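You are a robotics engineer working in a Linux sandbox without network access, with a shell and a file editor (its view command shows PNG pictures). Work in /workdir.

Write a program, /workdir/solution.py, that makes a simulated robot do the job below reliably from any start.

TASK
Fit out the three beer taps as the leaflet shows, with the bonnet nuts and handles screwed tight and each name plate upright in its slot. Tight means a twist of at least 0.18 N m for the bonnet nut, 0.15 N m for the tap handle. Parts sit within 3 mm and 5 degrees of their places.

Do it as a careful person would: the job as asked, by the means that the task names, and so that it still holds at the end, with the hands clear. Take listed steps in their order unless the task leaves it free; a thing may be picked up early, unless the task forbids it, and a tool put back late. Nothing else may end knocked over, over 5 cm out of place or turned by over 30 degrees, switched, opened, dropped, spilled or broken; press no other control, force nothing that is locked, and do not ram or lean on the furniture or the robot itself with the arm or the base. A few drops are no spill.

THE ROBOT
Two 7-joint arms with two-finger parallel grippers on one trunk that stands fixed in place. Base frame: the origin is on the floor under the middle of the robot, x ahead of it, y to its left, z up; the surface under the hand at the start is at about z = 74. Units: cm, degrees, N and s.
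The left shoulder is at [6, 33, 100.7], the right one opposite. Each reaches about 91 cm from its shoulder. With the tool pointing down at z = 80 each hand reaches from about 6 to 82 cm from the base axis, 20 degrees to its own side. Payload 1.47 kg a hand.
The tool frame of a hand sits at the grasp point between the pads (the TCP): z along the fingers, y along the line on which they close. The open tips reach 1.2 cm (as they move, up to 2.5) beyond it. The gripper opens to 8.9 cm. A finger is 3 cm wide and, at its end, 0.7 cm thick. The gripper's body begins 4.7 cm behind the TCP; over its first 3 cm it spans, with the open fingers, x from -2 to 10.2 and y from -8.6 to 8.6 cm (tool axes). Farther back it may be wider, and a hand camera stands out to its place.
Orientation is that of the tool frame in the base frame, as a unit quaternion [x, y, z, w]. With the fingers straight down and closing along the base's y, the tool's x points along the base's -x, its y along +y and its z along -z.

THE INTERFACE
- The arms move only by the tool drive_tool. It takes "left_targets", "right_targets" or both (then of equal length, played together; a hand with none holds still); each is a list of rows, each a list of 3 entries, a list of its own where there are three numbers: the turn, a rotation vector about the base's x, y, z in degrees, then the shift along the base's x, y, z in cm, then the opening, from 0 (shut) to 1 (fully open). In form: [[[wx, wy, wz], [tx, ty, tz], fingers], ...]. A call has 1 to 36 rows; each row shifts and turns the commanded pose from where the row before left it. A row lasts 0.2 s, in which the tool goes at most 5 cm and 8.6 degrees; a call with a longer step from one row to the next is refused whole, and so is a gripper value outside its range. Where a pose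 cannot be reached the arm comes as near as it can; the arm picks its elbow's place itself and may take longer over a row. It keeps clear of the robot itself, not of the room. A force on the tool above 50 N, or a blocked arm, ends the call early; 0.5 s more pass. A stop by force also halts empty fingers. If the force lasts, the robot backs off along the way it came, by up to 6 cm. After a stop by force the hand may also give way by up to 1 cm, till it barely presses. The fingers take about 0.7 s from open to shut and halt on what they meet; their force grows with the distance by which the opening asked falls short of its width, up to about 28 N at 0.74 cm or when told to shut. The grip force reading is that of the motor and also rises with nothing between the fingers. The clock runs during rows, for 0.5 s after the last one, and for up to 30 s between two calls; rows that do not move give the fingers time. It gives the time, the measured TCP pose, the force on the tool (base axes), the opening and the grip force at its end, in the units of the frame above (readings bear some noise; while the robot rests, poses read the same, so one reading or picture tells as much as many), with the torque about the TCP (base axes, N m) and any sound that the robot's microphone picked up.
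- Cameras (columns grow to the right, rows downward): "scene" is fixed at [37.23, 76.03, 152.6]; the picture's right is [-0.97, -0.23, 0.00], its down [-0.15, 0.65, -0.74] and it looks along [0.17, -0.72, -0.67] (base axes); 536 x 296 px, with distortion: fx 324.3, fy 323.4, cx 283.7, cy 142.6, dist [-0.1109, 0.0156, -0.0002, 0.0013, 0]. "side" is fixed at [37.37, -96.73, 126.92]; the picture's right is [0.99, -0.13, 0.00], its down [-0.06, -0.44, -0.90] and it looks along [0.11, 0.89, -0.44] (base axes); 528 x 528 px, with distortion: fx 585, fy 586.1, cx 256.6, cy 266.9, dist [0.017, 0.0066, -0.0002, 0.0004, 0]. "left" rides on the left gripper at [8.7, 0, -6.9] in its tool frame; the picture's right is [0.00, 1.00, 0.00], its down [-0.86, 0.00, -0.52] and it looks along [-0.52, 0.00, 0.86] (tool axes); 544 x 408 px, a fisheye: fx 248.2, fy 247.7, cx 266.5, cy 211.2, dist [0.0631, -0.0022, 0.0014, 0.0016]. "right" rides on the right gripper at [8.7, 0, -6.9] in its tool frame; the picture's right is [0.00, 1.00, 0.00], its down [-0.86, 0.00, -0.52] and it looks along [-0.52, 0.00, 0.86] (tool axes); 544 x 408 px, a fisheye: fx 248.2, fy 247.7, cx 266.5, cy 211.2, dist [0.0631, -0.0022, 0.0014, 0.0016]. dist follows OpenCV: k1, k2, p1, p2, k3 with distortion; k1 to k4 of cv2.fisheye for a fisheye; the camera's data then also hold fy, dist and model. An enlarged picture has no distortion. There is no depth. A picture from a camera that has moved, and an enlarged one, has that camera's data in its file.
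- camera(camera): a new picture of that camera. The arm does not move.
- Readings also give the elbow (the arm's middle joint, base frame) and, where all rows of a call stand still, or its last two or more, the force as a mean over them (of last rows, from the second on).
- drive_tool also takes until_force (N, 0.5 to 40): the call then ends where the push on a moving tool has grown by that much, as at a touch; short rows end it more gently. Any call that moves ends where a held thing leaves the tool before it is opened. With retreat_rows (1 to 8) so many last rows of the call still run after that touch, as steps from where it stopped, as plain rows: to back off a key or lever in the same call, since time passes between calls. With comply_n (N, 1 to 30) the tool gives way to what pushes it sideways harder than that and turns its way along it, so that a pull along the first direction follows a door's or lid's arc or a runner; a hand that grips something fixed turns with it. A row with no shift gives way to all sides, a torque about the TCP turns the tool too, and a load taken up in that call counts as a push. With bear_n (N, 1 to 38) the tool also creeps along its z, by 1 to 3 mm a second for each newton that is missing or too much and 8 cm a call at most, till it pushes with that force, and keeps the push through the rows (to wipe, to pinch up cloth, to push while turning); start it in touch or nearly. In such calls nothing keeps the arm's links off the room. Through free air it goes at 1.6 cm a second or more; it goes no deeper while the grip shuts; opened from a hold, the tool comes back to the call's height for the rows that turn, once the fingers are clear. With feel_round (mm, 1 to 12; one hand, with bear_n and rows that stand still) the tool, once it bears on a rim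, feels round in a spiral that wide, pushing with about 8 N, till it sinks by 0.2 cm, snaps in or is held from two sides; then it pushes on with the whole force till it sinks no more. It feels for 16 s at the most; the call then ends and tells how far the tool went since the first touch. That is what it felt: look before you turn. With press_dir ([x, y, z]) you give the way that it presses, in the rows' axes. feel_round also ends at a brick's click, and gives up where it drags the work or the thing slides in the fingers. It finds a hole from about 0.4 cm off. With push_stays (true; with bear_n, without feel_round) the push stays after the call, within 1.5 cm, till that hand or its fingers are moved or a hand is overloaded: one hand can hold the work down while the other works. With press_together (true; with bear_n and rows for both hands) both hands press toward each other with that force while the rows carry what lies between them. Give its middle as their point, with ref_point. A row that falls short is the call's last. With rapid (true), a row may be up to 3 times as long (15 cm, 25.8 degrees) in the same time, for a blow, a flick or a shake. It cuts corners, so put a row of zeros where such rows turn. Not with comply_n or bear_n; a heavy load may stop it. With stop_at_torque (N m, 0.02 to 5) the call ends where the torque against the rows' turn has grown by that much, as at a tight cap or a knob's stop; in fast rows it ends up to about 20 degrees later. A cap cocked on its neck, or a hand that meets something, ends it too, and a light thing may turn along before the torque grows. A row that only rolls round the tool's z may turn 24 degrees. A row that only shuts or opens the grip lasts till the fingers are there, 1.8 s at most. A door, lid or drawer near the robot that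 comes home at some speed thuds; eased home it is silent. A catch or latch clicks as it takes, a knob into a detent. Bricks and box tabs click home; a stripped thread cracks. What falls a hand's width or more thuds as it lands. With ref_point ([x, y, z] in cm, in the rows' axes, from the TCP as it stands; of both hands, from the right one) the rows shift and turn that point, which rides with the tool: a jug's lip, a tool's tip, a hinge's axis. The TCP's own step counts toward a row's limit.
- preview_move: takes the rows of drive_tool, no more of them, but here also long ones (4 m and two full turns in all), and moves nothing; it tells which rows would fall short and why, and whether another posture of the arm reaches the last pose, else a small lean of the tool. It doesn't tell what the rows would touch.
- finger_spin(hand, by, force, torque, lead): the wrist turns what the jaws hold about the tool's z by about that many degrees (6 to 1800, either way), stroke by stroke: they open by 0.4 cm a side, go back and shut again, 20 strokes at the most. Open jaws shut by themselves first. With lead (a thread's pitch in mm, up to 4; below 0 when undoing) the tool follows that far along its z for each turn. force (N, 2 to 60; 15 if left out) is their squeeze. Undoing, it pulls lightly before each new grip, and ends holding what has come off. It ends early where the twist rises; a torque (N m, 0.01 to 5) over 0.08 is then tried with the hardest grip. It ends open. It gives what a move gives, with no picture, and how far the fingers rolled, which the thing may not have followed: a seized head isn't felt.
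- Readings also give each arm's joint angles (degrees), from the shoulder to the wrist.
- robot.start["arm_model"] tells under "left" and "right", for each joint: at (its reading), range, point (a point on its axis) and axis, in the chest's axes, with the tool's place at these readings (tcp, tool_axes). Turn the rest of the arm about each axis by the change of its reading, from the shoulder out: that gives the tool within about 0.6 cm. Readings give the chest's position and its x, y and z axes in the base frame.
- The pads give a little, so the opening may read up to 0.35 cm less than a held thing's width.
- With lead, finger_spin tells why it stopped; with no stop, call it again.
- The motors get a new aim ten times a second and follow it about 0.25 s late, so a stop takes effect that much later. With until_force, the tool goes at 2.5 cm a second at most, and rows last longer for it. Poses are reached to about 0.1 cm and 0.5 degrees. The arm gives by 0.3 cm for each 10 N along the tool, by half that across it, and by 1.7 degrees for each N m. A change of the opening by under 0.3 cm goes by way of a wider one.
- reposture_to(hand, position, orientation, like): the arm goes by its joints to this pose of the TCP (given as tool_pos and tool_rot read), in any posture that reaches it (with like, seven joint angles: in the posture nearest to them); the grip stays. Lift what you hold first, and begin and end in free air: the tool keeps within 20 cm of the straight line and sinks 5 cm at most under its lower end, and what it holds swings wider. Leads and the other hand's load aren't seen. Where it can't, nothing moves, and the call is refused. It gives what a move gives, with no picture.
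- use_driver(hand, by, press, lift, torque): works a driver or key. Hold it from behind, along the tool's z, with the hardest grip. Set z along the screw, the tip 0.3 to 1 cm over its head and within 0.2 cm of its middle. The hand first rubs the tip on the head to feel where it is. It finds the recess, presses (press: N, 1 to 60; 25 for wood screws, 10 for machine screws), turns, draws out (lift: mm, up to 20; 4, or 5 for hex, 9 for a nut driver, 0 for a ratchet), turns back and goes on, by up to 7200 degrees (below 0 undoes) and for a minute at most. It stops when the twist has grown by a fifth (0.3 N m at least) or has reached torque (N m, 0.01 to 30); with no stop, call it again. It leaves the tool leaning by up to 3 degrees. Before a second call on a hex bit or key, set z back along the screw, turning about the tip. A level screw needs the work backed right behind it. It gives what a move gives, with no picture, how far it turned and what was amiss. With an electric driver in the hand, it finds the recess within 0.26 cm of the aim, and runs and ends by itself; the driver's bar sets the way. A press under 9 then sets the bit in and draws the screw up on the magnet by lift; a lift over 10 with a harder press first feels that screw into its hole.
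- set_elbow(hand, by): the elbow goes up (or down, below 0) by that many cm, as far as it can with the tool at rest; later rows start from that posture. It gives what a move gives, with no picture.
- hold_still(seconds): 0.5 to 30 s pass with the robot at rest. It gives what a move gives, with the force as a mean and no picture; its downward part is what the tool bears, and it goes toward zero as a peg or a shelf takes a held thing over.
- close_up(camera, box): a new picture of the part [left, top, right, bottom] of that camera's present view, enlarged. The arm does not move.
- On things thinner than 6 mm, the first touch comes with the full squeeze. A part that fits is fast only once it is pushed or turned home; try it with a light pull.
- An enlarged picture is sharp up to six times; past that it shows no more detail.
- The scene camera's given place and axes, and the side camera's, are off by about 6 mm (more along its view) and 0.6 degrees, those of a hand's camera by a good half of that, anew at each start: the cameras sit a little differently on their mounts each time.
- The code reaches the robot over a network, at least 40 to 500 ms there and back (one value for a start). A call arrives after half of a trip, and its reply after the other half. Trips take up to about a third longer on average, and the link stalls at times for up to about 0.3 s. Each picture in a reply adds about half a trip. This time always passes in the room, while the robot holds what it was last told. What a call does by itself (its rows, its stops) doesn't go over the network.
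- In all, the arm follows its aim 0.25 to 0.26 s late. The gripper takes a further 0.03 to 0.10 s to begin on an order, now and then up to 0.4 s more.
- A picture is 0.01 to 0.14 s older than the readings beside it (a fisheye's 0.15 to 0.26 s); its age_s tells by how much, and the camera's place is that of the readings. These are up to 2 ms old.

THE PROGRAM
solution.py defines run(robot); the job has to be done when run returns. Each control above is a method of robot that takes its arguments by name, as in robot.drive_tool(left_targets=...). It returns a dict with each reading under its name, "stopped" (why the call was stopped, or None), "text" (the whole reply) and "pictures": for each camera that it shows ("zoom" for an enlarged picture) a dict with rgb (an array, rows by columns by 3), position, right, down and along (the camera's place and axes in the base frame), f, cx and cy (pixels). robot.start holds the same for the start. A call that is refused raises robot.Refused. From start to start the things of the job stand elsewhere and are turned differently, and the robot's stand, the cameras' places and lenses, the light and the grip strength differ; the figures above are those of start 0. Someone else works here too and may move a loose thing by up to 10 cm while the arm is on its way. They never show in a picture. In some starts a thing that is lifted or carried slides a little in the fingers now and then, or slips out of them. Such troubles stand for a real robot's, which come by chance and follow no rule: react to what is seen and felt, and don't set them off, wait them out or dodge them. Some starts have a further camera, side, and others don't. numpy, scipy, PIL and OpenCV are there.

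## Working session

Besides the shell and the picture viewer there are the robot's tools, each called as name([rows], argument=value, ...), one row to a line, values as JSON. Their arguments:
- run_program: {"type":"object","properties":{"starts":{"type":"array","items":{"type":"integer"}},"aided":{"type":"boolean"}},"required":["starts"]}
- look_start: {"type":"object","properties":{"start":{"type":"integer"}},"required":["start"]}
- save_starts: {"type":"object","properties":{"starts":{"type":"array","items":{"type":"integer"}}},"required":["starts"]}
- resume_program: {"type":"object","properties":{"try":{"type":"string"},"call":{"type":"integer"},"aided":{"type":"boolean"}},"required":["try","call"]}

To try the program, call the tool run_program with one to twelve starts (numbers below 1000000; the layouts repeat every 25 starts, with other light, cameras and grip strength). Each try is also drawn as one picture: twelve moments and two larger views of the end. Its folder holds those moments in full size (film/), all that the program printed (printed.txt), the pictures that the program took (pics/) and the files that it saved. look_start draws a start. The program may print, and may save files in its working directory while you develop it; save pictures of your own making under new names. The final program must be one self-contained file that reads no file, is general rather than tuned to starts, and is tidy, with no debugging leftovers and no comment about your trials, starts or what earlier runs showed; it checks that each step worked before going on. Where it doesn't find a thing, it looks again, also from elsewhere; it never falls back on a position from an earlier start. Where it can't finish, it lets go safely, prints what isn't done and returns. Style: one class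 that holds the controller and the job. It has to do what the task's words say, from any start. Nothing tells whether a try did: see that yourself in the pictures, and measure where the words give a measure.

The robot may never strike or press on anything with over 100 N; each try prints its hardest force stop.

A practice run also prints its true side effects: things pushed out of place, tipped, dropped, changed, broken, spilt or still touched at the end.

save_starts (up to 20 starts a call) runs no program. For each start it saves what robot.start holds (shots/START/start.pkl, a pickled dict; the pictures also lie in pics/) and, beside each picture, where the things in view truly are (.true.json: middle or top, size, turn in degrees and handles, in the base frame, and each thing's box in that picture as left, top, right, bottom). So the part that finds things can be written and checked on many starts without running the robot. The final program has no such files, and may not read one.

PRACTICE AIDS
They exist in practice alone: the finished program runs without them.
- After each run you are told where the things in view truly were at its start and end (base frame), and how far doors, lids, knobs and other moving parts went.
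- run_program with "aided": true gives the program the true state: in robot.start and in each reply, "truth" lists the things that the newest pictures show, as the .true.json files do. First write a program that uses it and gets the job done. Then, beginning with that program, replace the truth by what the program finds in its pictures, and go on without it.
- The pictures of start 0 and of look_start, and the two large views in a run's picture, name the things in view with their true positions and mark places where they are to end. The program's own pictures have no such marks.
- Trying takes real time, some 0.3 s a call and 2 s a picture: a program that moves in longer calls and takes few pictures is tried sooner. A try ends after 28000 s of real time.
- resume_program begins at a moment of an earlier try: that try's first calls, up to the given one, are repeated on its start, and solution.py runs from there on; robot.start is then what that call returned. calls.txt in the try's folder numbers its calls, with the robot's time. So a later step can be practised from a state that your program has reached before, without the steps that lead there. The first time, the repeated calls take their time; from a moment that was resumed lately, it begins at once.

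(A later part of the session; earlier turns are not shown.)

```bash
cd /workdir; sed -n 900,1400p job.py
```

```text
    def travel_to_any(self, hand, poses, down=0.0):
        """Go to the first of the poses to which there is a free way, with so much left to go down, and return it."""
        poses, again = itertools.tee(itertools.islice(poses, 5))
        for choice in (poses, again):
            for pose in choice:
                rows = self.plan_route(hand, pose, self.shifted(pose, -Z * down))
                if rows:
                    self.travel(hand, pose, rows)
                    return pose
            if choice is poses:
                self.reposture(hand)
        raise self.Setback("no free way for the %s arm" % hand)

    def unwind(self, hand):
        """Long moves let the upper arm drift round its own axis, or the wrist flip over: undo that."""
        angles = self.joints(hand)
        if abs(angles[2]) > 60 or angles[5] < -10:
            self.reposture(hand)

    def rise(self, hand):
        """Take a hand high above the table; where no route is found, straight up as far as the arm follows."""
        tool = self.tool(hand)
        for height, most in itertools.product((108, 104, 101), (46, 56)):
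            high = self.within_reach(hand, self.pose([min(tool[0, 3], most), tool[1, 3], max(tool[2, 3], height)], tool[:3, :3]))
            rows = self.plan_route(hand, high)
            if rows:
                self.travel(hand, high, rows)
                return
        high = self.within_reach(hand, self.shifted(tool, Z * max(0, 104 - tool[2, 3])))
        if self.clearances(self.moving_cloud(hand), self.line(tool, high, step=1.0), self.obstacles()).min() > 0.3:
            self.creep(hand, high, force=10)

    def reposture(self, hand):
        """High above the table, bring the arm into its plain posture with the elbow up."""
        self.rise(hand)
        high = self.tool(hand)
        if high[2, 3] < 99:
            return
        axes = high[:3, :3] if self.load[hand] is not None else self.turn(self.swing(high[:3, 2], -Z)) @ high[:3, :3]
        for yaw in (0, 45, -45, 90, -90, 135, -135, 180):
            goal = self.within_reach(hand, self.pose(high[:3, 3], self.turn(Z * yaw) @ axes))
            like = self.posture(hand, goal, margin=20)
            if like is not None:
                self.call("reposture_to", hand=hand, position=goal[:3, 3].tolist(),
                          orientation=Rotation.from_matrix(goal[:3, :3]).as_quat().tolist(), like=like.tolist())
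                return

    def view_from(self, hand, eye, target, yaw=None):
        """Bring the camera to eye, looking at the target; yaw is the turn of the hand to prefer. Returns whether it can."""
        liked = self.tool(hand)[:3, :3] if yaw is None else self.downward(yaw)
        poses = sorted(self.viewpoints(np.array(eye, float), target), key=lambda pose: -np.sum(pose[:3, :3] * liked))
        gaps = self.clearances(self.hand_cloud(self.opening[hand]), poses, self.obstacles() + [self.table])
        poses = (pose for pose, gap in zip(poses, gaps) if gap > 1.5 and self.posture(hand, pose, margin=15) is not None)
        for pose in itertools.islice(poses, 4):
            self.make_way(hand)
            rows = self.plan_route(hand, pose)
            if rows:
                self.travel(hand, pose, rows)
                return True
        return False

    # ------------------------------------------------------------------ looking

    def wide_view(self, hand):
        return self.develop(self.snapshot(hand))

    def survey(self):
        """Look over the whole table, measure the block and the cameras, and find every part; each time from other places."""
        again = self.reading is not self.robot.start
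        self.mount_error = {hand: np.zeros(6) for hand in HANDS}
        self.fixtures = {"unknown": [self.box([55, 0, TABLE + 7], [35, 70, 7]), self.box([95, 0, TABLE + 13], [25, 70, 13])]}
        views = [self.develop(self.picture(hand, self.lens[hand])) for hand in HANDS if not again]
        shift = self.random.uniform(-4, 4, 3) * [1, 1, 0.5] * again
        for hand in HANDS:
            for eye, target, yaw in STATIONS:
                if self.view_from(hand, *np.multiply([eye, target], [1, SIDE[hand], 1]) + shift, yaw * SIDE[hand]):
                    views.append(self.wide_view(hand))
        self.block = self.find_block(views)
        if self.block is None:
            raise self.Setback("the tap block is not to be seen")
        self.note_fixtures(views)
        close = self.views_of_block("right", shift) + self.views_of_block("left", shift)
        self.block, share = self.calibrate(close, self.block)
        if share < 0.4:
            raise self.Setback("the tap block could not be measured")
        for view in views + close:
            self.mounted(view)
            view.depth = self.hand_mask(view) * np.float32(FAR)
        self.note_fixtures(views + close)
        del self.fixtures["unknown"]
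        self.find_parts(views + close)

    def note_fixtures(self, views):
        self.fixtures = {"taps": self.placed(self.block, self.tap_shapes())}
        self.occlude(views, self.fixtures["taps"])
        self.find_furniture(views)
        self.fixtures["unknown"] = self.placed(self.block, [self.box([-5, 0, 5.5], [30, 60, 5.5])])

    def table_area(self):
        return self.block[:2, 3] + [-34, -57], self.block[:2, 3] + [28, 57]

    def views_of_block(self, hand, shift):
        """Enlarged pictures of the block from above, from the side and from the front."""
        views = []
        for eye, target, yaw in BLOCK_STATIONS:
            eye, target = self.carry(self.block, np.multiply([eye, target], [1, SIDE[hand], 1]))
            if any(self.view_from(hand, eye + shift + [-back, SIDE[hand] * aside, back / 2], target, yaw * SIDE[hand])
                   for back, aside in ((0, 0), (0, 8), (5, 0), (5, 16), (10, 16))):
                self.call("hold_still", seconds=0.5)
                views.append(self.develop(self.close_up(hand, target, 15)))
        return views

    def make_way(self, hand):
        """Park the other arm."""
        self.park(HANDS[1 - HANDS.index(hand)])

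    def part_edges(self, kind, eye):
        if kind in PROFILES:
            return self.lathe_edges(PROFILES[kind], eye, 0.15)
        if kind == "plate":
            arc = np.radians(np.linspace(0, 90, 5))
            corner = [3, 6] + PLATE_CORNER * (np.c_[np.cos(arc), np.sin(arc)] - 1)
            frame = self.pose(X * -0.25, np.array([Y, Z, X]).T)
            rows = self.prism_edges(np.vstack([[3, 0], corner, corner[::-1] * [-1, 1], [-3, 0]]), 0.5,
                                    self.carry(np.linalg.inv(frame), eye), 0.2)
            return np.c_[self.carry(frame, rows[:, :3]), rows[:, 3:] @ frame[:3, :3].T]
        rows = [self.prism_edges(self.rectangle(2.7, 17.4), 1.6, eye, 0.5)]
        for y in TAPS.values():
            corners = np.c_[self.rectangle(0.325, 3.075) + [0, y], [1.6] * 4]
            rows += [self.strokes(corners[::2], corners[1::2], 0.5), self.strokes(corners[1::2], corners[2::-2], 0.1)]
        for centre in (DOWEL * [1, side, 0] for side in (1, -1)):
            rows.append(self.lathe_edges([(1, 1.6), (0.45, 1.6), (0.45, 0)], eye - centre, 0.15) + np.r_[centre, 0, 0, 0])
        return np.vstack(rows)

    def edges_of(self, kind, above=-1.0):
        """A function that gives the edges of a part, as far as they lie above a height on it, for an eye."""
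        def edges(eye):
            rows = self.part_edges(kind, eye)
            return rows[rows[:, 2] > above]
        return edges

    @staticmethod
    def height(kind):
        return 2 * BOXES[kind][2] if kind in BOXES else PROFILES[kind][:, 1].max()

    def middle(self, part, pose=None):
        return self.carry(part.pose if pose is None else pose, Z * self.height(part.kind) / 2)

    @staticmethod
    def stance(part):
        """How a part rests: 0 upright, 1 lying, 2 in a way that leads to upright only by way of lying."""
        up = part.pose[2, :3]
        if abs(up[2]) < 0.7:
            return 1 + (part.kind == "plate" and abs(up[1]) > 0.7)
        return 2 * (up[2] < 0 and len(RESTS[part.kind]) > 2)

    def stood(self, part, axes, ground):
        """The pose of a part that is so turned, with its middle over a point and its lowest point on it."""
        pose = self.pose(axes=axes)
        return self.shifted(pose, ground - [*self.middle(part, pose)[:2], self.part_cloud(part.kind, pose)[:, 2].min()])

    def guesses(self, part, eye, any_way):
        """Poses that a part may have which is seen from the eye: as it is thought to rest, or in any way."""
        centre = self.middle(part)
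        grounds = np.unique(self.grounded(centre + self.grid((-2, -2), (3, 3), 0, 2), part)[..., 2].round(2))
        if any_way and part.kind != "rail":
            turns = [self.turn(Z * yaw) @ self.turn(rest) for rest in RESTS[part.kind]
                     for yaw in range(0, 360, 12 if part.kind == "plate" or 0 < rest[1] < 180 else 360)]
            poses = [self.stood(part, axes, np.r_[centre[:2], ground]) for axes in turns for ground in grounds]
        else:
            rises = grounds - self.grounded(centre, part)[2]
            poses = [self.shifted(part.pose, Z * rise) for rise in rises if abs(rise) < (2 if part.kind in PROFILES else 0.01)]
        slant = (eye - centre) * [1, 1, 0] / (eye - centre)[2]
        return [self.shifted(pose, slant * (self.middle(part, pose) - centre)[2]) for pose in poses]

    def portrait(self, hand, part):
        """An enlarged picture of a resting part, with what hides it entered."""
        view = self.close_up(hand, self.middle(part), KINDS[part.kind].view)
        self.occlude([view], self.obstacles(without=[part], skip=("leaflet", "boards")))
        return view

    def measure(self, views, part, any_way=False):
        """Correct the pose of a resting part from enlarged pictures. Returns whether it was there."""
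        def edges_at(pose):
            return self.edges_of(part.kind, 1.4 if part.kind == "plate" and pose[2, 2] > 0.9 else -1)

        def searched(guess, reach, step, yaws):
            turns = part.kind in BOXES or abs(guess[2, 2]) < 0.9
            step *= 1.9 if turns else 1
            return self.search(views, edges_at(guess), self.around(guess, reach, step, yaws if turns else [0]), step)

        def fitted(near, views, wide=False):
            loose = part.kind not in RINGS and (abs(near[2, 2]) < 0.9 or any_way and part.kind in BOXES)
            spread = [0.5, 0.5, 0.3, 3, 3, 3] if loose else [0.5, 0.5, 0.03, 0.1, 0.1, 3]
            return self.fit(views, edges_at(near), lambda values: self.nudged(near, values[:3], values[3:]), spread,
                            (0.4, 0.3) * wide + (0.2, 0.12, 0.08))

        guesses = self.guesses(part, views[0].eye, any_way)
        if any_way:
            found = [searched(guess, 0.8 if part.kind in RINGS else 2.8, 0.1, (-4, 0, 4)) for guess in guesses]
            nears = [pose for pose, _ in sorted(found, key=lambda pair: -pair[1])[:36]]
        else:
            nears = [searched(guess, 1.3, 0.08, np.arange(-6, 6.1, 1.5))[0] for guess in guesses]
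        results = [fitted(near, views, wide=any_way and part.kind not in RINGS) for near in nears]
        if len(views) > 1:
            results = [(pose, np.mean([fitted(pose, [view])[1] for view in views])) for pose, _ in results]
        pose, share = max(results, key=lambda result: result[1])
        for view in views:
            self.seen_at(view, part, pose, edges_at(pose), share)
        if share < KINDS[part.kind].sure:
            return False
        part.pose = pose
        return True

    def measure_held(self, hand):
        """Find in an enlarged picture how the held part sits in the fingers. Returns by how much that has changed."""
        part, tool = self.load[hand], self.tool(hand)
        view = self.close_up(hand, self.carry(tool @ part.in_hand, KINDS[part.kind].watch), KINDS[part.kind].view)
        if part.kind != "rail":
            view.depth[:] = FAR
        edges, known = self.edges_of(part.kind), tool @ part.in_hand
        pads = self.shifted(tool, self.carry(known, Z * KINDS[part.kind].hold) - tool[:3, 3])

        def slid(pose, shift, turn):
            return pads @ self.pose(shift, self.turn(turn)) @ np.linalg.inv(pads) @ pose

        def refined(near):
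            spread = [0.3, 0.1, 0.2, 3 if part.kind == "handle" else 0.5, 3, 0.5]
            return self.fit([view], edges, lambda values: slid(near, values[:3], values[3:]), spread, (0.2, 0.12, 0.08))

        pose, share = refined(known)
        shifts = self.grid((-1.6, -1.6), (1.61, 1.61), 0, 0.13).reshape(-1, 3)[:, [0, 2, 1]] @ tool[:3, :3].T
        leans = (0, 4, -4, 8, -8, 13, -13) if part.kind == "handle" else (0,)
        for turn in sorted(itertools.product(leans, (0, 5, -5, 10, -10, 16, -16, 23, -23), (0,)), key=np.linalg.norm):
            if share < 0.8:
                turned = slid(known, 0 * Z, turn)
                near, _ = self.search([view], edges, [self.shifted(turned, shift) for shift in shifts], 0.13)
                pose, share = max((pose, share), refined(near), key=lambda result: result[1])
        self.seen_at(view, part, pose, edges, share)
        if share < KINDS[part.kind].sure:
            raise self.Setback("the %s is not seen in the fingers" % part.kind)
        slide = np.linalg.inv(known) @ pose
        change = max(np.linalg.norm(slide[:3, 3]), np.linalg.norm(self.turn_of(slide)) / 14)
        if change > 0.25 or part.kind not in RINGS:
            part.in_hand = np.linalg.inv(tool) @ pose
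        return change

    def seen_at(self, view, part, pose, edges, share):
        pass

    def face(self, part, unlike=()):
        """Bring a camera to a place with a clear view of a resting part, unlike the views given. Returns its hand, or None."""
        centre, shapes = self.middle(part), self.obstacles(without=[part])
        cloud = self.part_cloud(part.kind, part.pose)
        cloud = cloud[::len(cloud) // 25 + 1]
        options = []
        for reach, slope, bearing in itertools.product((17, 26), (40, 55, 70, 82), range(0, 360, 30)):
            sight = self.turn(Z * bearing) @ self.turn(Y * -slope)[:, 0]
            eye = centre + (reach + KINDS[part.kind].view - 3) * sight
            rays = cloud + np.arange(1, 22, 0.4)[:, None, None] * self.unit(eye - cloud)
            worth = 3 * np.mean(self.distances(rays.reshape(-1, 3), shapes).reshape(rays.shape[:2]).min(0) > 0.35)
            worth += (part.kind == "plate") * min(abs(sight @ part.pose[:3, 0]), 0.55) * 2 - reach / 30 - abs(slope - 65) / 100
            worth -= sum(5 * max(0, sight @ self.unit(view.eye - centre) - 0.8) for view in unlike)
            for hand in HANDS:
                stretch = np.linalg.norm(eye - self.arm[hand].points[1])
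                options.append((worth - max(0, stretch - 55) / 20 - self.is_parked(hand) / 5, hand, eye))
        for _, hand, eye in sorted(options, key=lambda option: -option[0])[:80]:
            if self.view_from(hand, eye, centre):
                self.call("hold_still", seconds=0.5)
                return hand
        return None

    def inspect(self, part):
        """Find from two places close by how a part rests. Returns False where it is seen not to be there."""
        views = []
        for _ in range(2):
            hand = self.face(part, unlike=views)
            if hand is not None:
                views.append(self.portrait(hand, part))
        part.inspected = not views or self.measure(views, part, any_way=True)
        return part.inspected

    def locate(self, part):
        """Make sure of where a part is. If it is not there, look round that place, and then all over the table."""
        if part.pose is not None and (part.inspected or self.inspect(part)):
            return
        if part.pose is not None:
            self.lose(part, self.middle(part))
        views = []
        for near, least in ((part.near, 0.45), (None, 0.33), (None, 0.22)):
            views += self.search_views(near)
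            area = self.table_area()
            if near is not None:
                area = np.maximum(near[:2] - 26, area[0]), np.minimum(near[:2] + 26, area[1])
            for score, pose in self.candidates(views, part, area, 3) if views else []:
                if score > least:
                    part.pose = pose
                    if self.inspect(part):
                        return
                    self.rule_out(part)
        part.not_at = []
        raise self.Setback("a %s is not to be found" % part.kind)

    def rule_out(self, part):
        """What was taken for a part is something else: forget the part's pose, and pass over that place in the search."""
        middle = self.middle(part)
        part.not_at.append(self.rod(middle - 2 * Z, middle + 2 * Z, 0.2))
        self.lose(part, middle if part.near is None else part.near)

    def search_views(self, near):
        """Wide pictures round a place, or without one of the whole table, with the known things entered."""
        shift = self.random.uniform(-4, 4, 3) * [1, 1, 0]
        if near is None:
            stations = [(hand, self.carry(self.block, np.multiply([eye, target], [1, SIDE[hand], 1]) + shift))
                        for hand in HANDS for eye, target in SEARCH_STATIONS]
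        else:
            ground = np.array([*near[:2], TABLE]) + shift / 2
            stations = [(HANDS[int(near[1] < 0)], (ground + offset, ground + np.multiply(offset, [0.3, 0.3, 0])))
                        for offset in ([-12, 9, 32], [-12, -9, 32], [4, -9, 36], [4, 9, 36])]
        views = [self.wide_view(hand) for hand, (eye, target) in stations if self.view_from(hand, eye, target)]
        self.occlude(views, self.fixtures["taps"] + self.fixtures["leaflet"])
        for part in self.parts:
            if part.pose is not None:
                self.occlude(views, self.placed(part.pose, self.part_shapes(part.kind)), blank=part.kind != "rail")
        return views

    # ------------------------------------------------------------------ choosing a grasp

    def grasp_pose(self, axes, width, floor):
        """The tool's pose with its pads round the origin, as deep as they may go without passing the floor."""
        pad = (self.grid((-1.5, -3.8), (1.51, 0.01), 0, 0.1).reshape(-1, 3)[:, [0, 2, 1]] + Z * self.tip(width)) @ axes.T
        height = max(floor - pad[:, 2].min(), -(self.tip(width) - 2.2) * axes[2, 2])
        chord = pad[np.abs(pad[:, 2] + height - max(0.0, floor)) < 0.25].mean(0)
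        return self.pose([*-chord[:2], height], axes)

    def holds_on(self, part, anywhere):
        """The points by which a part may be held, each with a cost and the line across it on which the fingers close.

        With anywhere, those are added that only do for carrying."""
        hold, axes = Z * KINDS[part.kind].hold, part.pose[:3, :3]
        if part.kind == "rail":
            return [(abs(by) / 2, hold + Y * by, axes[:, 0]) for by in (0, 3, -3, 6, -6)]
        if part.kind == "plate":
            return [(0, hold, axes[:, 1])] + [(0.5, Z * BOXES["plate"][2], axes[:, 2])] * anywhere
        lying = self.stance(part) == 1
        offsets = [0] + ([-1.5, -3, -4.5, -6.5] if lying else [1.2, 2.0]) * (part.kind == "handle" and anywhere)
        return [(abs(by) / 2, hold + Z * by, self.unit(np.cross(Z, axes[:, 2])) if lying else None) for by in offsets]

    def grasps(self, part, holds):
        """Ways to take a part as it rests, as pairs of a cost and a tool pose."""
        kind, upright = KINDS[part.kind], self.stance(part) == 0
        lowest = self.part_cloud(part.kind, part.pose)[:, 2].min()
        asides = (0, 0.5, -0.5, 0.9, -0.9) if part.kind in RINGS or upright == (part.kind == "handle") else (0,)
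        found = []
        for cost, hold, across in holds:
            anchor = self.carry(part.pose, hold)
            floor = max(self.grounded(anchor, part)[2], lowest - 0.1, anchor[2] - 1.5) + 0.12
            if upright:
                floor = part.pose[2, 3] + kind.floor
            if across is None:
                turns = [self.turn(Z * yaw) for yaw in range(0, 360, 15)]
            elif abs(across[2]) < 0.5:
                yaw = np.degrees(np.arctan2(across[1], across[0]))
                turns = [self.turn(self.swing(across * [1, 1, 0], across)) @ self.turn(Z * (yaw + by)) for by in (90, -90)]
                floor += abs(across[2]) * (kind.width / 2 + SLACK)
            else:
                continue
            for pitch in (0, 15, -15, 30, -30, 45, -45, 55, -55, 65):
                level = self.grasp_pose(self.downward(0, pitch), kind.width, floor - anchor[2])
                found += [(cost + abs(pitch) / 12 + (pitch < 0) + 2.5 * abs(aside), self.pose(anchor, axes) @ self.shifted(level, X * aside))
                          for axes, aside in itertools.product(turns, asides)]
        return found

    def backed(self, pose, by):
        return self.shifted(pose, -by * pose[:3, 2])

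    def gaps(self, cloud, poses, moves, shapes):
        """For each pose, the least gap of the cloud to the shapes over the moves, a function of the pose each."""
        reach = np.linalg.norm(cloud, axis=1).max() + 14
        shapes = [shape for shape in shapes
                  if np.linalg.norm(shape.pose[:3, 3] - poses[0][:3, 3]) < reach + np.linalg.norm(shape.half)]
        gaps = np.array([np.min(cloud @ pose[2, :3]) + pose[2, 3] - TABLE for pose in poses])
        gaps = np.where(gaps > 0.02, 3.0, -1.0)
        for move in moves:
            still_free = np.flatnonzero(gaps > 0)
            for batch in np.array_split(still_free, len(still_free) // 60 + 1) if len(still_free) else []:
                gaps[batch] = np.minimum(gaps[batch], self.clearances(cloud, [move(poses[i]) for i in batch], shapes))
        return gaps

    def free_grasps(self, part, shapes, holds):
        """The grasps that keep clear of the shapes, with a higher cost where they only just do."""
        grasps = self.grasps(part, holds)
        if not grasps:
            return []
        costs, poses = zip(*grasps)
        width = KINDS[part.kind].width
        approach = [lambda pose, by=by: self.backed(pose, by) for by in (0, 1.5, 3.5, HOVER)]
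        gaps = self.gaps(self.hand_cloud(width + SLACK), poses, approach, shapes)
        gaps = np.minimum(gaps, self.gaps(self.hand_cloud(width), poses, approach[:1], shapes))
        own = self.gaps(self.hand_cloud(width + SLACK), poses, approach[:1], self.placed(part.pose, self.part_shapes(part.kind)))
        return [(cost + 4 * max(0, 1 - gap / 1.2) ** 2, pose) for cost, pose, gap, clear in zip(costs, poses, gaps, own)
                if gap > 0.12 and clear > 0.1]

    def lift_path(self, part, grasp, shapes):
        """The shift by which a grasped part comes free, straight up if that can be, or None."""
        cloud = np.vstack([self.hand_cloud(KINDS[part.kind].width), self.part_cloud(part.kind, np.linalg.inv(grasp) @ part.pose)])
        shapes = [shape for shape in shapes if shape.half[2] > 0.75]
        for shift in [Z * 4.0] + ([] if part.kind == "plate" else [-5.0 * grasp[:3, 2], -8.0 * grasp[:3, 2]]):
            gaps = self.clearances(cloud, [self.shifted(grasp, shift * share) for share in (0, 0.25, 0.5, 0.75, 1)], shapes)
            if gaps[1:].min() >= min(gaps[0], 0.1) - 0.02 and gaps[-1] > 0.3:
                return shift
        return None

    def placings(self, hand, part, in_hand, target):
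        """Tool poses at which the held part sits on the target and the hand has room, the best first."""
        seats = target.poses
        if part.kind in PROFILES and abs(seats[0][2, 2]) < 0.5:
            seats, in_hand = [self.spun(seat, -Z) for seat in seats], self.spun(in_hand, Z)
        poses = [seat @ np.linalg.inv(in_hand) for seat in seats]
        width, shapes = KINDS[part.kind].width, self.obstacles(without=[part])
        rises = [lambda pose, by=by: self.shifted(pose, Z * by * target.rise) for by in (0, 0.5, 1)]
        gaps = np.minimum(self.gaps(self.hand_cloud(width), poses, rises, shapes),
                          self.gaps(self.hand_cloud(width + SLACK), poses, rises, shapes))
        now = self.tool(hand)[:3, :3]
        for i in np.argsort([6 * max(0, 0.8 - gap) - np.sum(pose[:3, :3] * now) for pose, gap in zip(poses, gaps)]):
            wrist = self.backed(poses[i], WRIST_BACK)[2, 3] - WRIST_ASIDE * np.linalg.norm(poses[i][:2, 2])
            if gaps[i] > 0.06 and wrist > TABLE + WRIST_ROOM + 2 and all(
                    self.posture(hand, rise(poses[i])) is not None for rise in rises[::2]):
                yield poses[i]

    def can_place(self, hand, part, in_hand, target):
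        return next(self.placings(hand, part, in_hand, target), None) is not None

    @staticmethod
    def has_failed(part, hand, pose):
        return any(hand == plan.hand and np.sum(pose[:3, :3] * plan.pose[:3, :3]) > 2.85 for plan in part.failed)

    def transfers(self, part, target, shapes=None):
        """Plans by which a part can be taken to the target, the best first."""
        shapes = self.obstacles(without=[part]) if shapes is None else shapes
        options, verdicts = [], {}
        for cost, grasp in self.free_grasps(part, shapes, self.holds_on(part, anywhere=not target.seat)):
            for hand in HANDS:
                if not self.has_failed(part, hand, grasp):
                    away = max(0, -SIDE[hand] * (grasp[1, 3] + target.poses[0][1, 3])) / 40
                    options.append((cost + away - 0.2 * np.sum(grasp[:3, :3] * self.tool(hand)[:3, :3]), hand, grasp))
        for _, hand, grasp in sorted(options, key=lambda option: option[0]):
            in_hand = np.linalg.inv(grasp) @ part.pose
            key = hand, tuple(in_hand[:3, 2 * (part.kind in PROFILES):].round(1).ravel())
            if verdicts.get(key) is False or any(self.posture(hand, self.backed(grasp, by)) is None for by in (0, HOVER)):
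                continue
            if key not in verdicts:
                verdicts[key] = self.can_place(hand, part, in_hand, target)
            lift = self.lift_path(part, grasp, shapes) if verdicts[key] else None
            if lift is not None and self.posture(hand, self.shifted(grasp, lift)) is not None:
                yield Plan(hand, grasp, lift)

    def seat(self, kind, tap):
        """Where a part is put on: the poses that it may have there, and from how high it is lowered."""
        pose = self.block @ self.pose(KINDS[kind].seat + Y * TAPS.get(tap, 0))
        yaws = range(0, 360, 180 if kind in BOXES else 15)
        entry = {"rail": DOWEL[2], "plate": 11.6}.get(kind, LEVER[2])
        return SimpleNamespace(poses=[pose @ self.pose(axes=self.turn(Z * yaw)) for yaw in yaws], seat=True,
                               rise=entry + 1.5 - KINDS[kind].seat[2])

    def room(self, part, poses):
        """How open the table is round a part at each pose, up to 1 where a hand can take it from any side."""
        cloud = self.part_cloud(part.kind, np.eye(4))[::9]
        shapes = self.obstacles(without=[part]) + self.placed(self.block, [self.box([TABLE_EDGE - 10, 0, 0], [10, 80, 1])])
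        raised = [self.shifted(pose, Z * 7) for pose in poses]
        return np.minimum(self.clearances(cloud, poses, shapes) / 3, self.clearances(cloud, raised, shapes, 6.0) / 6)

    def open_places(self, part, away_from=None):
        """Targets for a part that is set aside, the better first: nearer to upright, with its top to the robot, as it rests."""
        stance, rests, around = self.stance(part), RESTS[part.kind], range(0, 360, 30)
        if part.kind == "plate" and stance < 2:
            others = self.obstacles(without=[part], skip=tuple(self.fixtures))
            for slot in self.slots:
                if self.distances(self.middle(part, slot)[None], others)[0] > 1:
                    yield SimpleNamespace(poses=[slot, slot @ self.pose(axes=self.turn(Z * 180))], seat=True, rise=3.0)
        if stance > (part.kind not in RINGS):
            for drop in (0.4, 1.3):
                yield self.open_place(part, self.turn(rests[stance - 1]), around, away_from, drop)
        if stance == 1:
            yield self.open_place(part, self.turn(rests[1]), (150, 180, 210), away_from)
        if stance or part.kind != "plate":
            yield self.open_place(part, part.pose[:3, :3], around, away_from)

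    def open_place(self, part, axes, yaws, away_from, drop=0.0):
        """A target on the open table, where both hands reach, for a part so turned; it may be let go from a little above it."""
        places = self.carry(self.block, self.grid((-26, -36), (-7, 37), 0, 3).reshape(-1, 3))
        ways = np.linalg.norm((places - self.middle(part))[:, :2], axis=1)
        turned = [self.stood(part, self.turn(Z * yaw) @ axes, Z * drop) for yaw in yaws]
        room = np.array([self.room(part, [self.shifted(pose, place) for place in places])
                         for pose in (turned[:1] if part.kind in RINGS else turned)])
        costs = np.linalg.norm(places[:, :2] - [44, 0], axis=1) / 30 + ways / 40 + 9 * (ways < 4) - 8 * room
        if self.part_cloud(part.kind, turned[0])[:, 2].max() > 5:
            costs += np.maximum(0, 26 - np.linalg.norm(places - self.block[:3, 3], axis=1)) / 4
        if away_from is not None:
            costs += (25 - self.distances(places, self.placed(away_from.pose, self.part_shapes(away_from.kind)), 25.0)) / 4
```

```bash
cd /workdir; sed -n 1400,1934p job.py
```

```text
            costs += (25 - self.distances(places, self.placed(away_from.pose, self.part_shapes(away_from.kind)), 25.0)) / 4
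        best = np.argsort(costs + np.zeros((len(turned), 1)), axis=None, kind="stable")[:36]
        return SimpleNamespace(poses=[self.shifted(turned[i // len(places)], places[i % len(places)]) for i in best],
                               seat=False, rise=3.0, drop=drop)

    # ------------------------------------------------------------------ taking and putting

    def holds(self, hand):
        part = self.load[hand]
        return part is not None and abs(self.reading[hand + "_opening"] - part.width + 0.05) < 0.4

    def fetch(self, part, target):
        """Take a part in a way that lets it be put on the target. Returns the hand, or None where there is no such way."""
        plan = self.seize(part, lambda: self.transfers(part, target))
        if plan is None:
            return None
        if part.kind == "plate" and part.near is None:
            self.slots.append(part.pose)
        lifted = self.shifted(self.tool(plan.hand), plan.onward)
        if self.creep(plan.hand, lifted, force=12, step=1.0) or not self.holds(plan.hand):
            raise self.Setback("the %s did not come up" % part.kind)
        part.failed, part.not_at = [], []
        return plan.hand

    def seize(self, part, plans):
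        """Shut the fingers on a part by the best of the plans, which are made anew if it has moved. Returns that plan, or None."""
        for _ in range(4):
            if part.pose is None:
                self.locate(part)
            plan = self.hover(plans(), KINDS[part.kind].width + SLACK)
            if plan is None:
                return None
            grasp = self.adjusted(plan.hand, part, plan.pose)
            if grasp is not None:
                part.failed.append(plan)
                self.take(plan.hand, part, grasp)
                return plan
        raise self.Setback("the %s could not be reached" % part.kind)

    def hover(self, plans, opening):
        """Follow the first of the plans to which there is a way, and stop short of the part."""
        for plan in itertools.islice(plans, 12):
            self.make_way(plan.hand)
            self.unwind(plan.hand)
            self.opening[plan.hand] = opening
            rows = self.plan_route(plan.hand, self.backed(plan.pose, HOVER), onward=plan.pose)
            if rows:
                self.travel(plan.hand, self.backed(plan.pose, HOVER), rows)
                return plan
        return None

    def adjusted(self, hand, part, pose):
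        """The hovering hand's goal after a last look at the part, or None where it has to be planned anew."""
        known, inspected, part.inspected = part.pose, part.inspected, False
        if not (self.measure([self.portrait(hand, part)], part) or inspected):
            self.locate(part)
            return None
        old, new = (self.carry(one, Z * KINDS[part.kind].hold) for one in (known, part.pose))
        pose = self.pose(new, self.turn(Z * self.turn_of(part.pose @ np.linalg.inv(known))[2])) @ self.pose(-old) @ pose
        gap = self.gaps(self.hand_cloud(self.opening[hand]), [pose], [lambda pose: pose], self.obstacles(without=[part]))[0]
        return pose if gap > 0.03 else None

    def approach(self, hand, part, goal):
        """From above a part, go along the fingers to the goal."""
        self.creep(hand, self.backed(goal, HOVER - 2.5))
        met = self.creep(hand, self.backed(goal, 0.5))
        if not met:
            self.settle(hand, goal, 0.1)
        if met or np.linalg.norm(self.tool(hand)[:3, 3] - goal[:3, 3]) > 0.35:
            self.creep(hand, self.backed(goal, HOVER), force=15)
            raise self.Setback("the fingers met something beside the %s" % part.kind)

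    def take(self, hand, part, grasp):
        """From above a part: go down and shut the fingers on it."""
        self.approach(hand, part, grasp)
        self.load[hand], part.in_hand = part, np.linalg.inv(self.tool(hand)) @ part.pose
        part.in_hand[1, 3] -= self.middle(part, part.in_hand)[1]
        part.width = self.width_at(part, grasp)
        self.grip(hand, 0)
        if not self.holds(hand):
            self.let_go(hand)
            if len(part.failed) > 2:
                self.rule_out(part)
            self.locate(part)
            raise self.Setback("the %s was not between the fingers" % part.kind)

    def width_at(self, part, grasp):
        """How wide a part is between the pads."""
        if part.kind != "handle":
            return KINDS[part.kind].width
        pads = self.carry(np.linalg.inv(part.pose) @ grasp, [[x, 0, z] for x in (-1.5, 1.5) for z in (0, 2.5)])[:, 2]
        return 2 * np.interp(np.linspace(pads.min(), pads.max()), *PROFILES["handle"][1:-1, ::-1].T).max()

    def let_go(self, hand):
        """Open the fingers and back away."""
        part, self.load[hand] = self.load[hand], None
        self.grip(hand, KINDS[part.kind].width + SLACK)
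        self.back_away(hand)

    def back_away(self, hand):
        tool = self.tool(hand)
        ways = [[self.within_reach(hand, pose, spare=0) for pose in self.line(tool, goal, step=1.3)]
                for goal in (self.backed(tool, 5), self.shifted(tool, Z * 5))]
        self.follow(hand, max(ways, key=lambda poses: self.clearances(self.moving_cloud(hand), poses, self.obstacles()).min()))

    def bring(self, hand, target, aside=0 * Z):
        """Carry the held part over the target and line it up. Returns the tool's pose with the part seated."""
        part = self.load[hand]
        for _ in range(3):
            poses = (self.shifted(pose, Z * target.rise) for pose in self.placings(hand, part, part.in_hand, target))
            above = self.travel_to_any(hand, poses, down=target.rise) @ part.in_hand
            if not self.holds(hand):
                raise self.Setback("the %s slipped out" % part.kind)
            if self.measure_held(hand) < 0.35:
                break
        pose = self.tool(hand) @ part.in_hand
        if part.kind in PROFILES:
            above[:3, :3] = self.turn(self.swing(pose[:3, 2], above[:3, 2])) @ pose[:3, :3]
        above = above @ np.linalg.inv(part.in_hand)
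        self.settle(hand, self.shifted(above, aside))
        return self.shifted(above, -Z * target.rise)

    def put_on(self, hand, target):
        """Lower the held part onto its seat, feeling for the way in, and let go once it is home."""
        part, kind = self.load[hand], KINDS[self.load[hand].kind]
        for attempt in range(4):
            aside = self.turn(Z * 120 * attempt) @ X * 0.18 * (attempt > 0)
            seated = self.bring(hand, target, aside)
            self.creep(hand, self.shifted(seated, aside - 0.7 * Z), force=4, step=0.3)
            if self.holds(hand) and self.tool(hand)[2, 3] > seated[2, 3] + 0.25:
                self.follow(hand, [self.tool(hand)] * 4, bear_n=kind.push, feel_round=3, press_dir=[0, 0, -1])
            if not self.holds(hand):
                raise self.Setback("the %s slipped out" % part.kind)
            miss = self.tool(hand)[:3, 3] - seated[:3, 3]
            self.note("put", part.kind, miss)
            if np.linalg.norm(miss[:2]) < 0.6 and -0.5 < miss[2] < 0.3:
                part.pose = target.poses[0]
                self.let_go(hand)
                return
            self.creep(hand, self.shifted(self.tool(hand), Z * (target.rise - miss[2])), force=15)
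        raise self.Setback("the %s did not go home" % part.kind)

    def put_down(self, hand, target):
        """Lower the held part until it touches the table, and let go."""
        part = self.load[hand]
        resting = self.bring(hand, target)
        self.creep(hand, self.shifted(resting, -(0.6 + target.drop) * Z), force=3, step=0.3)
        if not self.holds(hand):
            raise self.Setback("the %s slipped out" % part.kind)
        part.pose = self.shifted(resting, -target.drop * Z) @ part.in_hand
        self.let_go(hand)
        if target.drop:
            self.locate(part)

    def note(self, *words):
        pass

    # ------------------------------------------------------------------ parts that are hemmed in

    def touches(self, part):
        """Poses of the shut hand with its lowest corner or edge on top of a part, each with a cost."""
        top = np.array([*self.middle(part)[:2], self.part_cloud(part.kind, part.pose)[:, 2].max()])
        tips = np.array([[x, y, self.tip(0) - 0.05] for x in (-1.35, 1.35) for y in (-0.7, 0.7)])
        leans = [0 * Z] + [self.turn(Z * bearing) @ Y * lean for lean in (12, 22, 32, 42, 52, 62) for bearing in range(0, 360, 15)]
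        for lean, yaw in itertools.product(leans, range(0, 360, 15)):
            axes = self.turn(lean) @ self.downward(yaw)
            heights = tips @ axes[2]
            lowest = tips[heights < heights.min() + 0.15]
            for aside in (0, 1, -1) if np.ptp(lowest[:, 0]) else (0,):
                yield (np.linalg.norm(lean) / 200 + 0.05 * len(lowest) + 0.15 * abs(aside),
                       self.pose(top - axes @ (lowest.mean(0) + X * aside), axes))

    def slides(self, part):
        """For each direction in which a part can slide to a more open place: how open that is, and the shift."""
        cloud = self.part_cloud(part.kind, np.eye(4))
        shapes = self.obstacles(without=[part], skip=("boards",))
        ground, found = self.grounded(self.middle(part), part)[2], []
        for bearing in range(0, 360, 15):
            shifts = np.outer(np.arange(0, 16.1, 0.5), self.turn(Z * bearing)[:, 0])
            poses = [self.shifted(part.pose, shift) for shift in shifts]
            gaps = self.clearances(cloud, poses, shapes)
            level = np.array([np.all(self.grounded(self.carry(pose, cloud[::5]), part)[:, 2] <= ground + 0.1) for pose in poses])
            free = np.cumprod((gaps > min(gaps[0] - 0.03, 0.3)) & level)
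            room = self.room(part, poses)
            worth = free * (np.minimum(room, 0.85) - room[0] - np.arange(len(poses)) / 400)
            if worth.max() > 0.1:
                found.append((worth.max(), shifts[worth.argmax()]))
        return sorted(found, key=lambda slide: -slide[0])

    def drags(self, part):
        """Plans to draw a part into the open under a fingertip, the best first."""
        slides = self.slides(part)[:10] if self.is_low(part) else []
        if not slides:
            return
        shapes, cloud = self.obstacles(without=[part]), self.hand_cloud(0)
        costs, poses = map(np.array, zip(*self.touches(part)))
        approach = [lambda pose, by=by: self.shifted(self.backed(pose, by), Z * (0.6 if by else -0.15)) for by in (0, 0.1, 2, 4, HOVER)]
        free = self.gaps(cloud[::12], poses, approach, shapes) > 0.1
        if not free.any():
            return
        costs, poses = costs[free], poses[free]
        gaps = self.gaps(cloud[::3], poses, approach, shapes)
        best = np.argsort(costs - np.minimum(gaps, 1.0))[:120]
        costs, poses = costs[best], poses[best]
        gaps, options = self.gaps(cloud, poses, approach, shapes), []
        for worth, shift in slides:
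            way = [lambda pose, share=share: self.shifted(pose, shift * share) for share in np.linspace(0, 1, 11)[1:]]
            clear = np.minimum(gaps, self.gaps(cloud[::2], poses, way, shapes))
            options += [(cost - min(gap, 0.8) - 1.5 * worth, pose, shift) for cost, pose, gap in zip(costs, poses, clear) if gap > 0.1]
        for _, pose, shift in sorted(options, key=lambda option: option[0]):
            for hand in sorted(HANDS, key=lambda hand: -SIDE[hand] * pose[1, 3]):
                if not self.has_failed(part, hand, pose) and all(
                        self.posture(hand, one) is not None for one in (pose, self.backed(pose, HOVER), self.shifted(pose, shift))):
                    yield Plan(hand, pose, shift)

    def drag(self, part):
        """Draw a part into the open under a fingertip. Returns whether there was a way to try that."""
        plan = self.hover(self.drags(part), 0.0)
        if plan is None:
            return False
        hand = plan.hand
        part.failed.append(plan)
        self.approach(hand, part, self.shifted(plan.pose, Z * 0.6))
        self.creep(hand, self.shifted(plan.pose, -0.5 * Z), force=2.5, step=0.15)
        self.note("touch", self.tool(hand)[:3, 3] - plan.pose[:3, 3], plan.onward)
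        start = self.tool(hand)
        self.follow(hand, self.line(start, self.shifted(start, plan.onward), step=0.3),
                    bear_n=7 if part.kind == "rail" else 4, press_dir=[0, 0, -1], until_force=12)
        part.pose, part.inspected = self.shifted(part.pose, (self.tool(hand) - start)[:3, 3] * [1, 1, 0]), False
        self.creep(hand, self.shifted(self.tool(hand), Z * 1.2), force=12)
        self.back_away(hand)
        self.locate(part)
        return True

    def rail_way(self, rail, side, stages):
        """Poses of the rail as it is drawn to one side with its trailing end on the table.

        A stage gives that end's x and y in the block's frame, the rail's turn and its slope."""
        local = np.linalg.inv(self.block) @ rail.pose
        flip = self.pose(axes=self.turn(Z * 180 * (local[1, 1] < 0)))
        local = local @ flip
        stages = np.array([[*self.carry(local, -side * BOXES["rail"] * Y)[:2], self.turn_of(local)[2], 0], *stages])
        states = np.vstack([np.linspace(a, b, int(np.abs(b - a).max() / 1.2) + 2)[1:] for a, b in zip(stages, stages[1:])])
        return [self.block @ self.pose([x, y, 0.05], self.turn(Z * yaw) @ self.turn(X * side * slope))
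                @ self.pose(side * BOXES["rail"] * Y) @ flip for x, y, yaw, slope in states]

    def withdrawals(self, rail):
        """Plans to draw the rail lengthwise from behind the spouts, by one end, and to lay it down in the open."""
        if rail.kind != "rail":
            return
        shapes, cloud = self.obstacles(without=[rail]), self.part_cloud("rail", np.eye(4))
        middle = self.carry(np.linalg.inv(self.block), rail.pose[:3, 3])
        ends = [(abs(by) / 2, np.array([0, by, KINDS["rail"].hold]), rail.pose[:3, 0]) for by in (14, -14, 15, -15, 16, -16)]
        for side in (1, -1):
            start, clear = middle[1] - side * BOXES["rail"][1], side * (max(TAPS.values()) + 2.5)
            legs = [[(CHANNEL, start, 0, first), (CHANNEL, clear, 0, last)] for first in range(9) for last in range(first, 23, 2)]
            ways = [self.rail_way(rail, side, leg) for leg in legs]
            gaps = [self.clearances(cloud[::2], way[3::2], shapes).min() for way in ways]
            leg, way = legs[np.argmax(gaps)], ways[np.argmax(gaps)]
            if max(gaps) < 0.15:
                continue
            grasps = [(cost, grasp) for cost, grasp in self.free_grasps(rail, shapes, ends)
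                      if side * (grasp[1, 3] - rail.pose[1, 3]) > 0]
            for _, grasp in sorted(grasps, key=lambda pair: pair[0])[:8]:
                hold = np.linalg.inv(rail.pose) @ grasp
                both = np.vstack([cloud[::2], self.carry(hold, self.hand_cloud(KINDS["rail"].width + SLACK)[::2])])
                if self.clearances(both, way[3::2], shapes).min() < 0.12:
                    continue
                for _ in range(150):
                    x, y, yaw, out = self.random.uniform([-27, -28, -20, -27], [-15, 12, 20, -14])
                    slope = leg[1][3]
                    whole = self.rail_way(rail, side, leg + [(out, clear, 0, slope), (x, side * y, yaw, slope), (x, side * y, yaw, 0)])
                    if self.room(rail, whole[-1:])[0] > 0.5 and self.clearances(both, whole[len(way) + 3::2], shapes).min() > 0.7:
                        for hand in HANDS[::side]:
                            if not self.has_failed(rail, hand, grasp) and all(self.posture(hand, pose @ hold) is not None for pose in whole[::5]):
                                yield Plan(hand, grasp, whole)
                        break

    def withdraw(self, rail):
        """Draw the rail from behind the spouts. Returns whether there was a way to try that."""
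        plan = self.seize(rail, lambda: self.withdrawals(rail))
        if plan is None:
            return False
        self.follow(plan.hand, [pose @ np.linalg.inv(rail.in_hand) for pose in plan.onward], until_force=10)
        rail.pose = self.tool(plan.hand) @ rail.in_hand
        self.let_go(plan.hand)
        self.locate(rail)
        return True

    def is_low(self, part):
        return self.part_cloud(part.kind, part.pose)[:, 2].max() < TABLE + 4.5

    def move_aside(self, part, away_from=None):
        """Carry or draw a part into the open. Returns whether there was a way to try that."""
        self.locate(part)
        for place in self.open_places(part, away_from):
            hand = self.fetch(part, place)
            if hand is not None:
                self.set_aside(hand, place)
                return True
        return self.drag(part) or self.withdraw(part)

    def set_aside(self, hand, place):
        (self.put_on if place.seat else self.put_down)(hand, place)

    def could_move(self, part, gone):
        """Whether a part could be moved aside if the other parts named were gone."""
        poses = [other.pose for other in gone]
        for other in gone:
            other.pose = None
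        transfers = (plan for place in self.open_places(part) for plan in self.transfers(part, place))
        possible = any(itertools.chain(transfers, self.drags(part), self.withdrawals(part)))
        for other, pose in zip(gone, poses):
            other.pose = pose
        return possible

    def free(self, part):
        """Move a part that cannot be taken to its seat, or else those that are in the way."""
        if self.move_aside(part):
            return
        others = [other for other in self.parts if other is not part and other.pose is not None and not other.fitted and other.kind != "plate"]
        cloud = self.part_cloud(part.kind, part.pose)
        gaps = [self.distances(cloud, self.placed(other.pose, self.part_shapes(other.kind)), 25.0).min() for other in others]
        blockers = [others[i] for i in np.argsort(gaps) if gaps[i] < 25]
        if not blockers or not self.could_move(part, blockers):
            raise self.Setback("there is no way to take the %s" % part.kind)
        for other in blockers[::-1]:
            rest = [one for one in blockers if one is not other]
            if rest and self.could_move(part, rest):
                blockers = rest
        self.note("blockers", [(other.kind, (self.middle(other) - self.block[:3, 3]).round()) for other in blockers])
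        for other in blockers:
            self.move_aside(other, away_from=part)

    # ------------------------------------------------------------------ screwing

    def wrist_room(self, hand, angles=None):
        """How far the tool can roll back and forth about its z."""
        angles = self.joints(hand) if angles is None else angles
        tool, _, axes = self.forward(hand, angles)
        return np.sort((self.arm[hand].limits[6] * 0.92 - angles[6]) * np.sign(axes[6] @ tool[:3, 2]))

    def screw(self, part, entry):
        """Turn a nut or handle down its thread from the pose of entry, stroke by stroke, and tighten it."""
        kind, thread = KINDS[part.kind], THREADS[part.kind]
        top, stop = entry[:3, 3] + Z * thread.grip, 360 * thread.turns - 100
        hand = self.come_over(top, kind.width + SLACK)
        seated = False
        for _ in range(12):
            self.take_hold(hand, part, top - Z * thread.pitch * min(part.turned / 360, thread.turns))
            if seated or part.turned > stop - 80:
                break
            self.follow(hand, [self.shifted(self.tool(hand), -0.15 * Z)], kind.width - 0.4)
            went, seated = self.roll(hand, min(self.wrist_room(hand)[1], stop - part.turned), stop_at_torque=0.12)
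            part.turned += went
            self.note("stroke", round(part.turned), seated)
        tight = False
        for _ in range(3):
            if not tight:
                reply = self.call("finger_spin", hand=hand, by=360, force=15, torque=thread.tight + 0.1, lead=10 * thread.pitch)
                self.note("spin", reply["stopped"], reply["fingers rolled"], reply["strokes"])
                self.opening[hand] = max(reply[hand + "_opening"], kind.width + SLACK)
                tight = "torque asked" in (reply["stopped"] or "")
        self.tested(hand, part)
        self.back_away(hand)
        part.pose = self.shifted(entry, -Z * thread.pitch * thread.turns * (1.0 if tight else 0.5))
        self.confirm(part, hand)
        if not tight:
            raise self.Setback("the %s does not get tight" % part.kind)

    def tested(self, hand, part):
        pass

    def come_over(self, place, opening):
        """Bring a hand that reaches a place from straight above to just over it, and return that hand."""
        poses = [self.pose(place + Z * 4, self.downward(yaw)) for yaw in range(0, 360, 20)]
        for spare, hand in itertools.product((2, 0), sorted(HANDS, key=self.is_parked)):
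            if self.posture(hand, self.shifted(poses[9], X * spare)) is not None:
                self.make_way(hand)
                self.opening[hand] = opening
                poses.sort(key=lambda pose: -np.sum(pose[:3, :3] * self.tool(hand)[:3, :3]))
                self.travel_to_any(hand, (pose for pose in poses if self.posture(hand, pose, margin=15) is not None), down=4)
                return hand
        raise self.Setback("no hand reaches a tap from above")

    def sits(self, hand, part):
        """Whether an enlarged picture shows a part where it is taken to be."""
        view, edges = self.portrait(hand, part), self.edges_of(part.kind, 1.7 if part.kind == "plate" else -1)
        pose, share = self.fit([view], edges, lambda values: self.nudged(part.pose, values[:3], values[3:]),
                               [0.1, 0.1, 0.3, 1, 1, 0.3], (0.3, 0.2, 0.12, 0.08))
        self.seen_at(view, part, pose, edges, share)
        return share > KINDS[part.kind].sure and np.linalg.norm(pose[:3, 3] - part.pose[:3, 3]) < 0.45

    def confirm(self, part, hand=None):
        """Check that a part is on its seat: with the hand that is there, and in doubt from a better place."""
        part.fitted = hand is not None and self.sits(hand, part)
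        if not part.fitted:
            hand = self.face(part)
            part.fitted = hand is None or self.sits(hand, part)
        if not part.fitted:
            self.lose(part, self.middle(part))

    @staticmethod
    def lose(part, near):
        """Forget where a part is, but for the place round which to look for it."""
        part.pose, part.near, part.inspected, part.failed, part.turned = None, near, False, [], 0.0

    def take_hold(self, hand, part, place):
        """Open, roll the wrist back as far as it goes and centre the hand on the place."""
        self.opening[hand] = KINDS[part.kind].width + SLACK
        if self.reading[hand + "_opening"] < self.opening[hand] - 0.3:
            self.grip(hand, self.opening[hand])
        self.roll(hand, min(0, self.wrist_room(hand)[0]))
        axes = self.tool(hand)[:3, :3]
        self.settle(hand, self.pose(place, self.turn(self.swing(axes[:, 2], -Z)) @ axes), 0.17)

    # ------------------------------------------------------------------ the job

    def choose_part(self, kind, tap):
        if kind in RINGS:
            loose = [part for part in self.parts if part.kind == kind and not part.fitted]
            return max(loose, key=lambda part: -FAR if part.pose is None else part.pose[1, 3])
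        return next(part for part in self.parts if part.kind == kind and part.colour in (tap, "oak"))

    def clear_the_way(self, behind):
        """Look after the turned parts behind the block's face, or those before it, the last needed first."""
        for part in sorted(self.parts, key=lambda part: -ORDER.index(part.kind)):
            if part.kind in PROFILES and part.pose is not None and behind == (self.middle(part)[0] > self.block[0, 3] - BLOCK[0]):
                self.attempt(self.keep_clear, part, tries=3)

    def keep_clear(self, part):
        """Move a part that would hinder the work at the levers, or be shut in by the rail and the plates."""
        levers = [self.rod(self.carry(self.block, LEVER + Y * y - 4 * Z), self.carry(self.block, LEVER + Y * y), 8) for y in TAPS.values()]
        coming = [shape for kind, tap in self.steps() if kind in BOXES
                  for shape in self.placed(self.seat(kind, tap).poses[0], self.part_shapes(kind))]
        for shape in coming:
            shape.half = shape.half + 0.7
        gone = [other for other in self.parts if ORDER.index(other.kind) < ORDER.index(part.kind)]
        target = self.seat(part.kind, part.colour if part.colour in TAPS else "green")
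        for _ in range(3):
            if part.pose is None:
                self.locate(part)
            hinders = self.distances(self.part_cloud(part.kind, part.pose), levers).min() < 0
            if not hinders and any(self.transfers(part, target, self.obstacles(without=[part, *gone]) + coming)):
                return
            self.note("free", part.kind, self.middle(part) - self.block[:3, 3])
            self.free(part)

    def fit_part(self, part, tap):
        """Put a part on its seat and, if it has a thread, screw it tight."""
        target = self.seat(part.kind, tap)
        if part.pose is None and part.near is not None and np.linalg.norm((part.near - target.poses[0][:3, 3])[:2]) < 3.5:
            part.pose = target.poses[0]
            self.confirm(part)
        for _ in range(6):
            if not part.fitted:
                hand = self.fetch(part, target)
                if hand is None:
                    self.note("free", part.kind, self.middle(part) - self.block[:3, 3])
                    self.free(part)
                    continue
                self.put_on(hand, target)
                self.confirm(part, hand)
            if part.fitted and part.kind in THREADS:
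                self.screw(part, target.poses[0])
            if part.fitted:
                return
        raise self.Setback("the %s could not be brought to its seat" % part.kind)

    def recover(self):
        """After a setback, get the hands empty and clear."""
        for hand, part in self.load.items():
            if self.holds(hand):
                self.creep(hand, self.shifted(self.tool(hand), Z * 4), force=12, step=1.0)
            if self.holds(hand):
                places = (place for place in self.open_places(part) if self.can_place(hand, part, part.in_hand, place))
                with contextlib.suppress(self.Setback, StopIteration):
                    self.set_aside(hand, next(places))
                self.lower(hand)
            if self.load[hand] is not None:
                self.load[hand] = None
                self.lose(part, self.tool(hand)[:3, 3])
                self.back_away(hand)

    def lower(self, hand):
        """Bring what a hand still holds straight down until it rests on something, and open the fingers."""
        if self.holds(hand):
            self.creep(hand, self.shifted(self.tool(hand), Z * (TABLE - self.tool(hand)[2, 3])), force=3)
            self.grip(hand, self.load[hand].width + SLACK)

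    def attempt(self, step, *arguments, tries=5):
        """Do a step, and do it again after a setback. Returns None, or what went wrong last."""
        for _ in range(tries):
            try:
                self.recover()
                step(*arguments)
                return None
            except self.Setback as setback:
                trouble = str(setback)
                self.note("SETBACK", trouble)
        return trouble

    def steps(self):
        return [("rail", None)] + [("plate", tap) for tap in ("green", "blue", "red")] + [
            (kind, tap) for kind in ("washer", "nut", "collar", "handle") for tap in TAPS]

    def work(self):
        """Go through the leaflet's steps, leave the hands empty and clear, and print what is not done."""
        trouble = self.attempt(self.survey, tries=3)
        if trouble:
            print("Nothing is fitted: %s." % trouble)
            return
        for part in self.parts:
            if part.pose is None:
                self.attempt(self.locate, part, tries=1)
        self.clear_the_way(behind=True)
        undone = {}
        for kind, tap in self.steps():
            needed = [("rail", None)] if kind == "plate" else [(other, tap) for other in RINGS]
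            if any(step in undone for step in needed):
                trouble = "the part under it is missing"
            else:
                trouble = self.attempt(self.fit_part, self.choose_part(kind, tap), tap)
            if trouble:
                undone[kind, tap] = trouble
            if kind == "rail":
                self.clear_the_way(behind=False)
        for hand in HANDS:
            self.attempt(self.park, hand, tries=3)
        for (kind, tap), trouble in undone.items():
            print("Not done: the %s%s (%s)." % (kind, " of the %s tap" % tap if tap else "", trouble))


def run(robot):
    TapFitter(robot).work()
```

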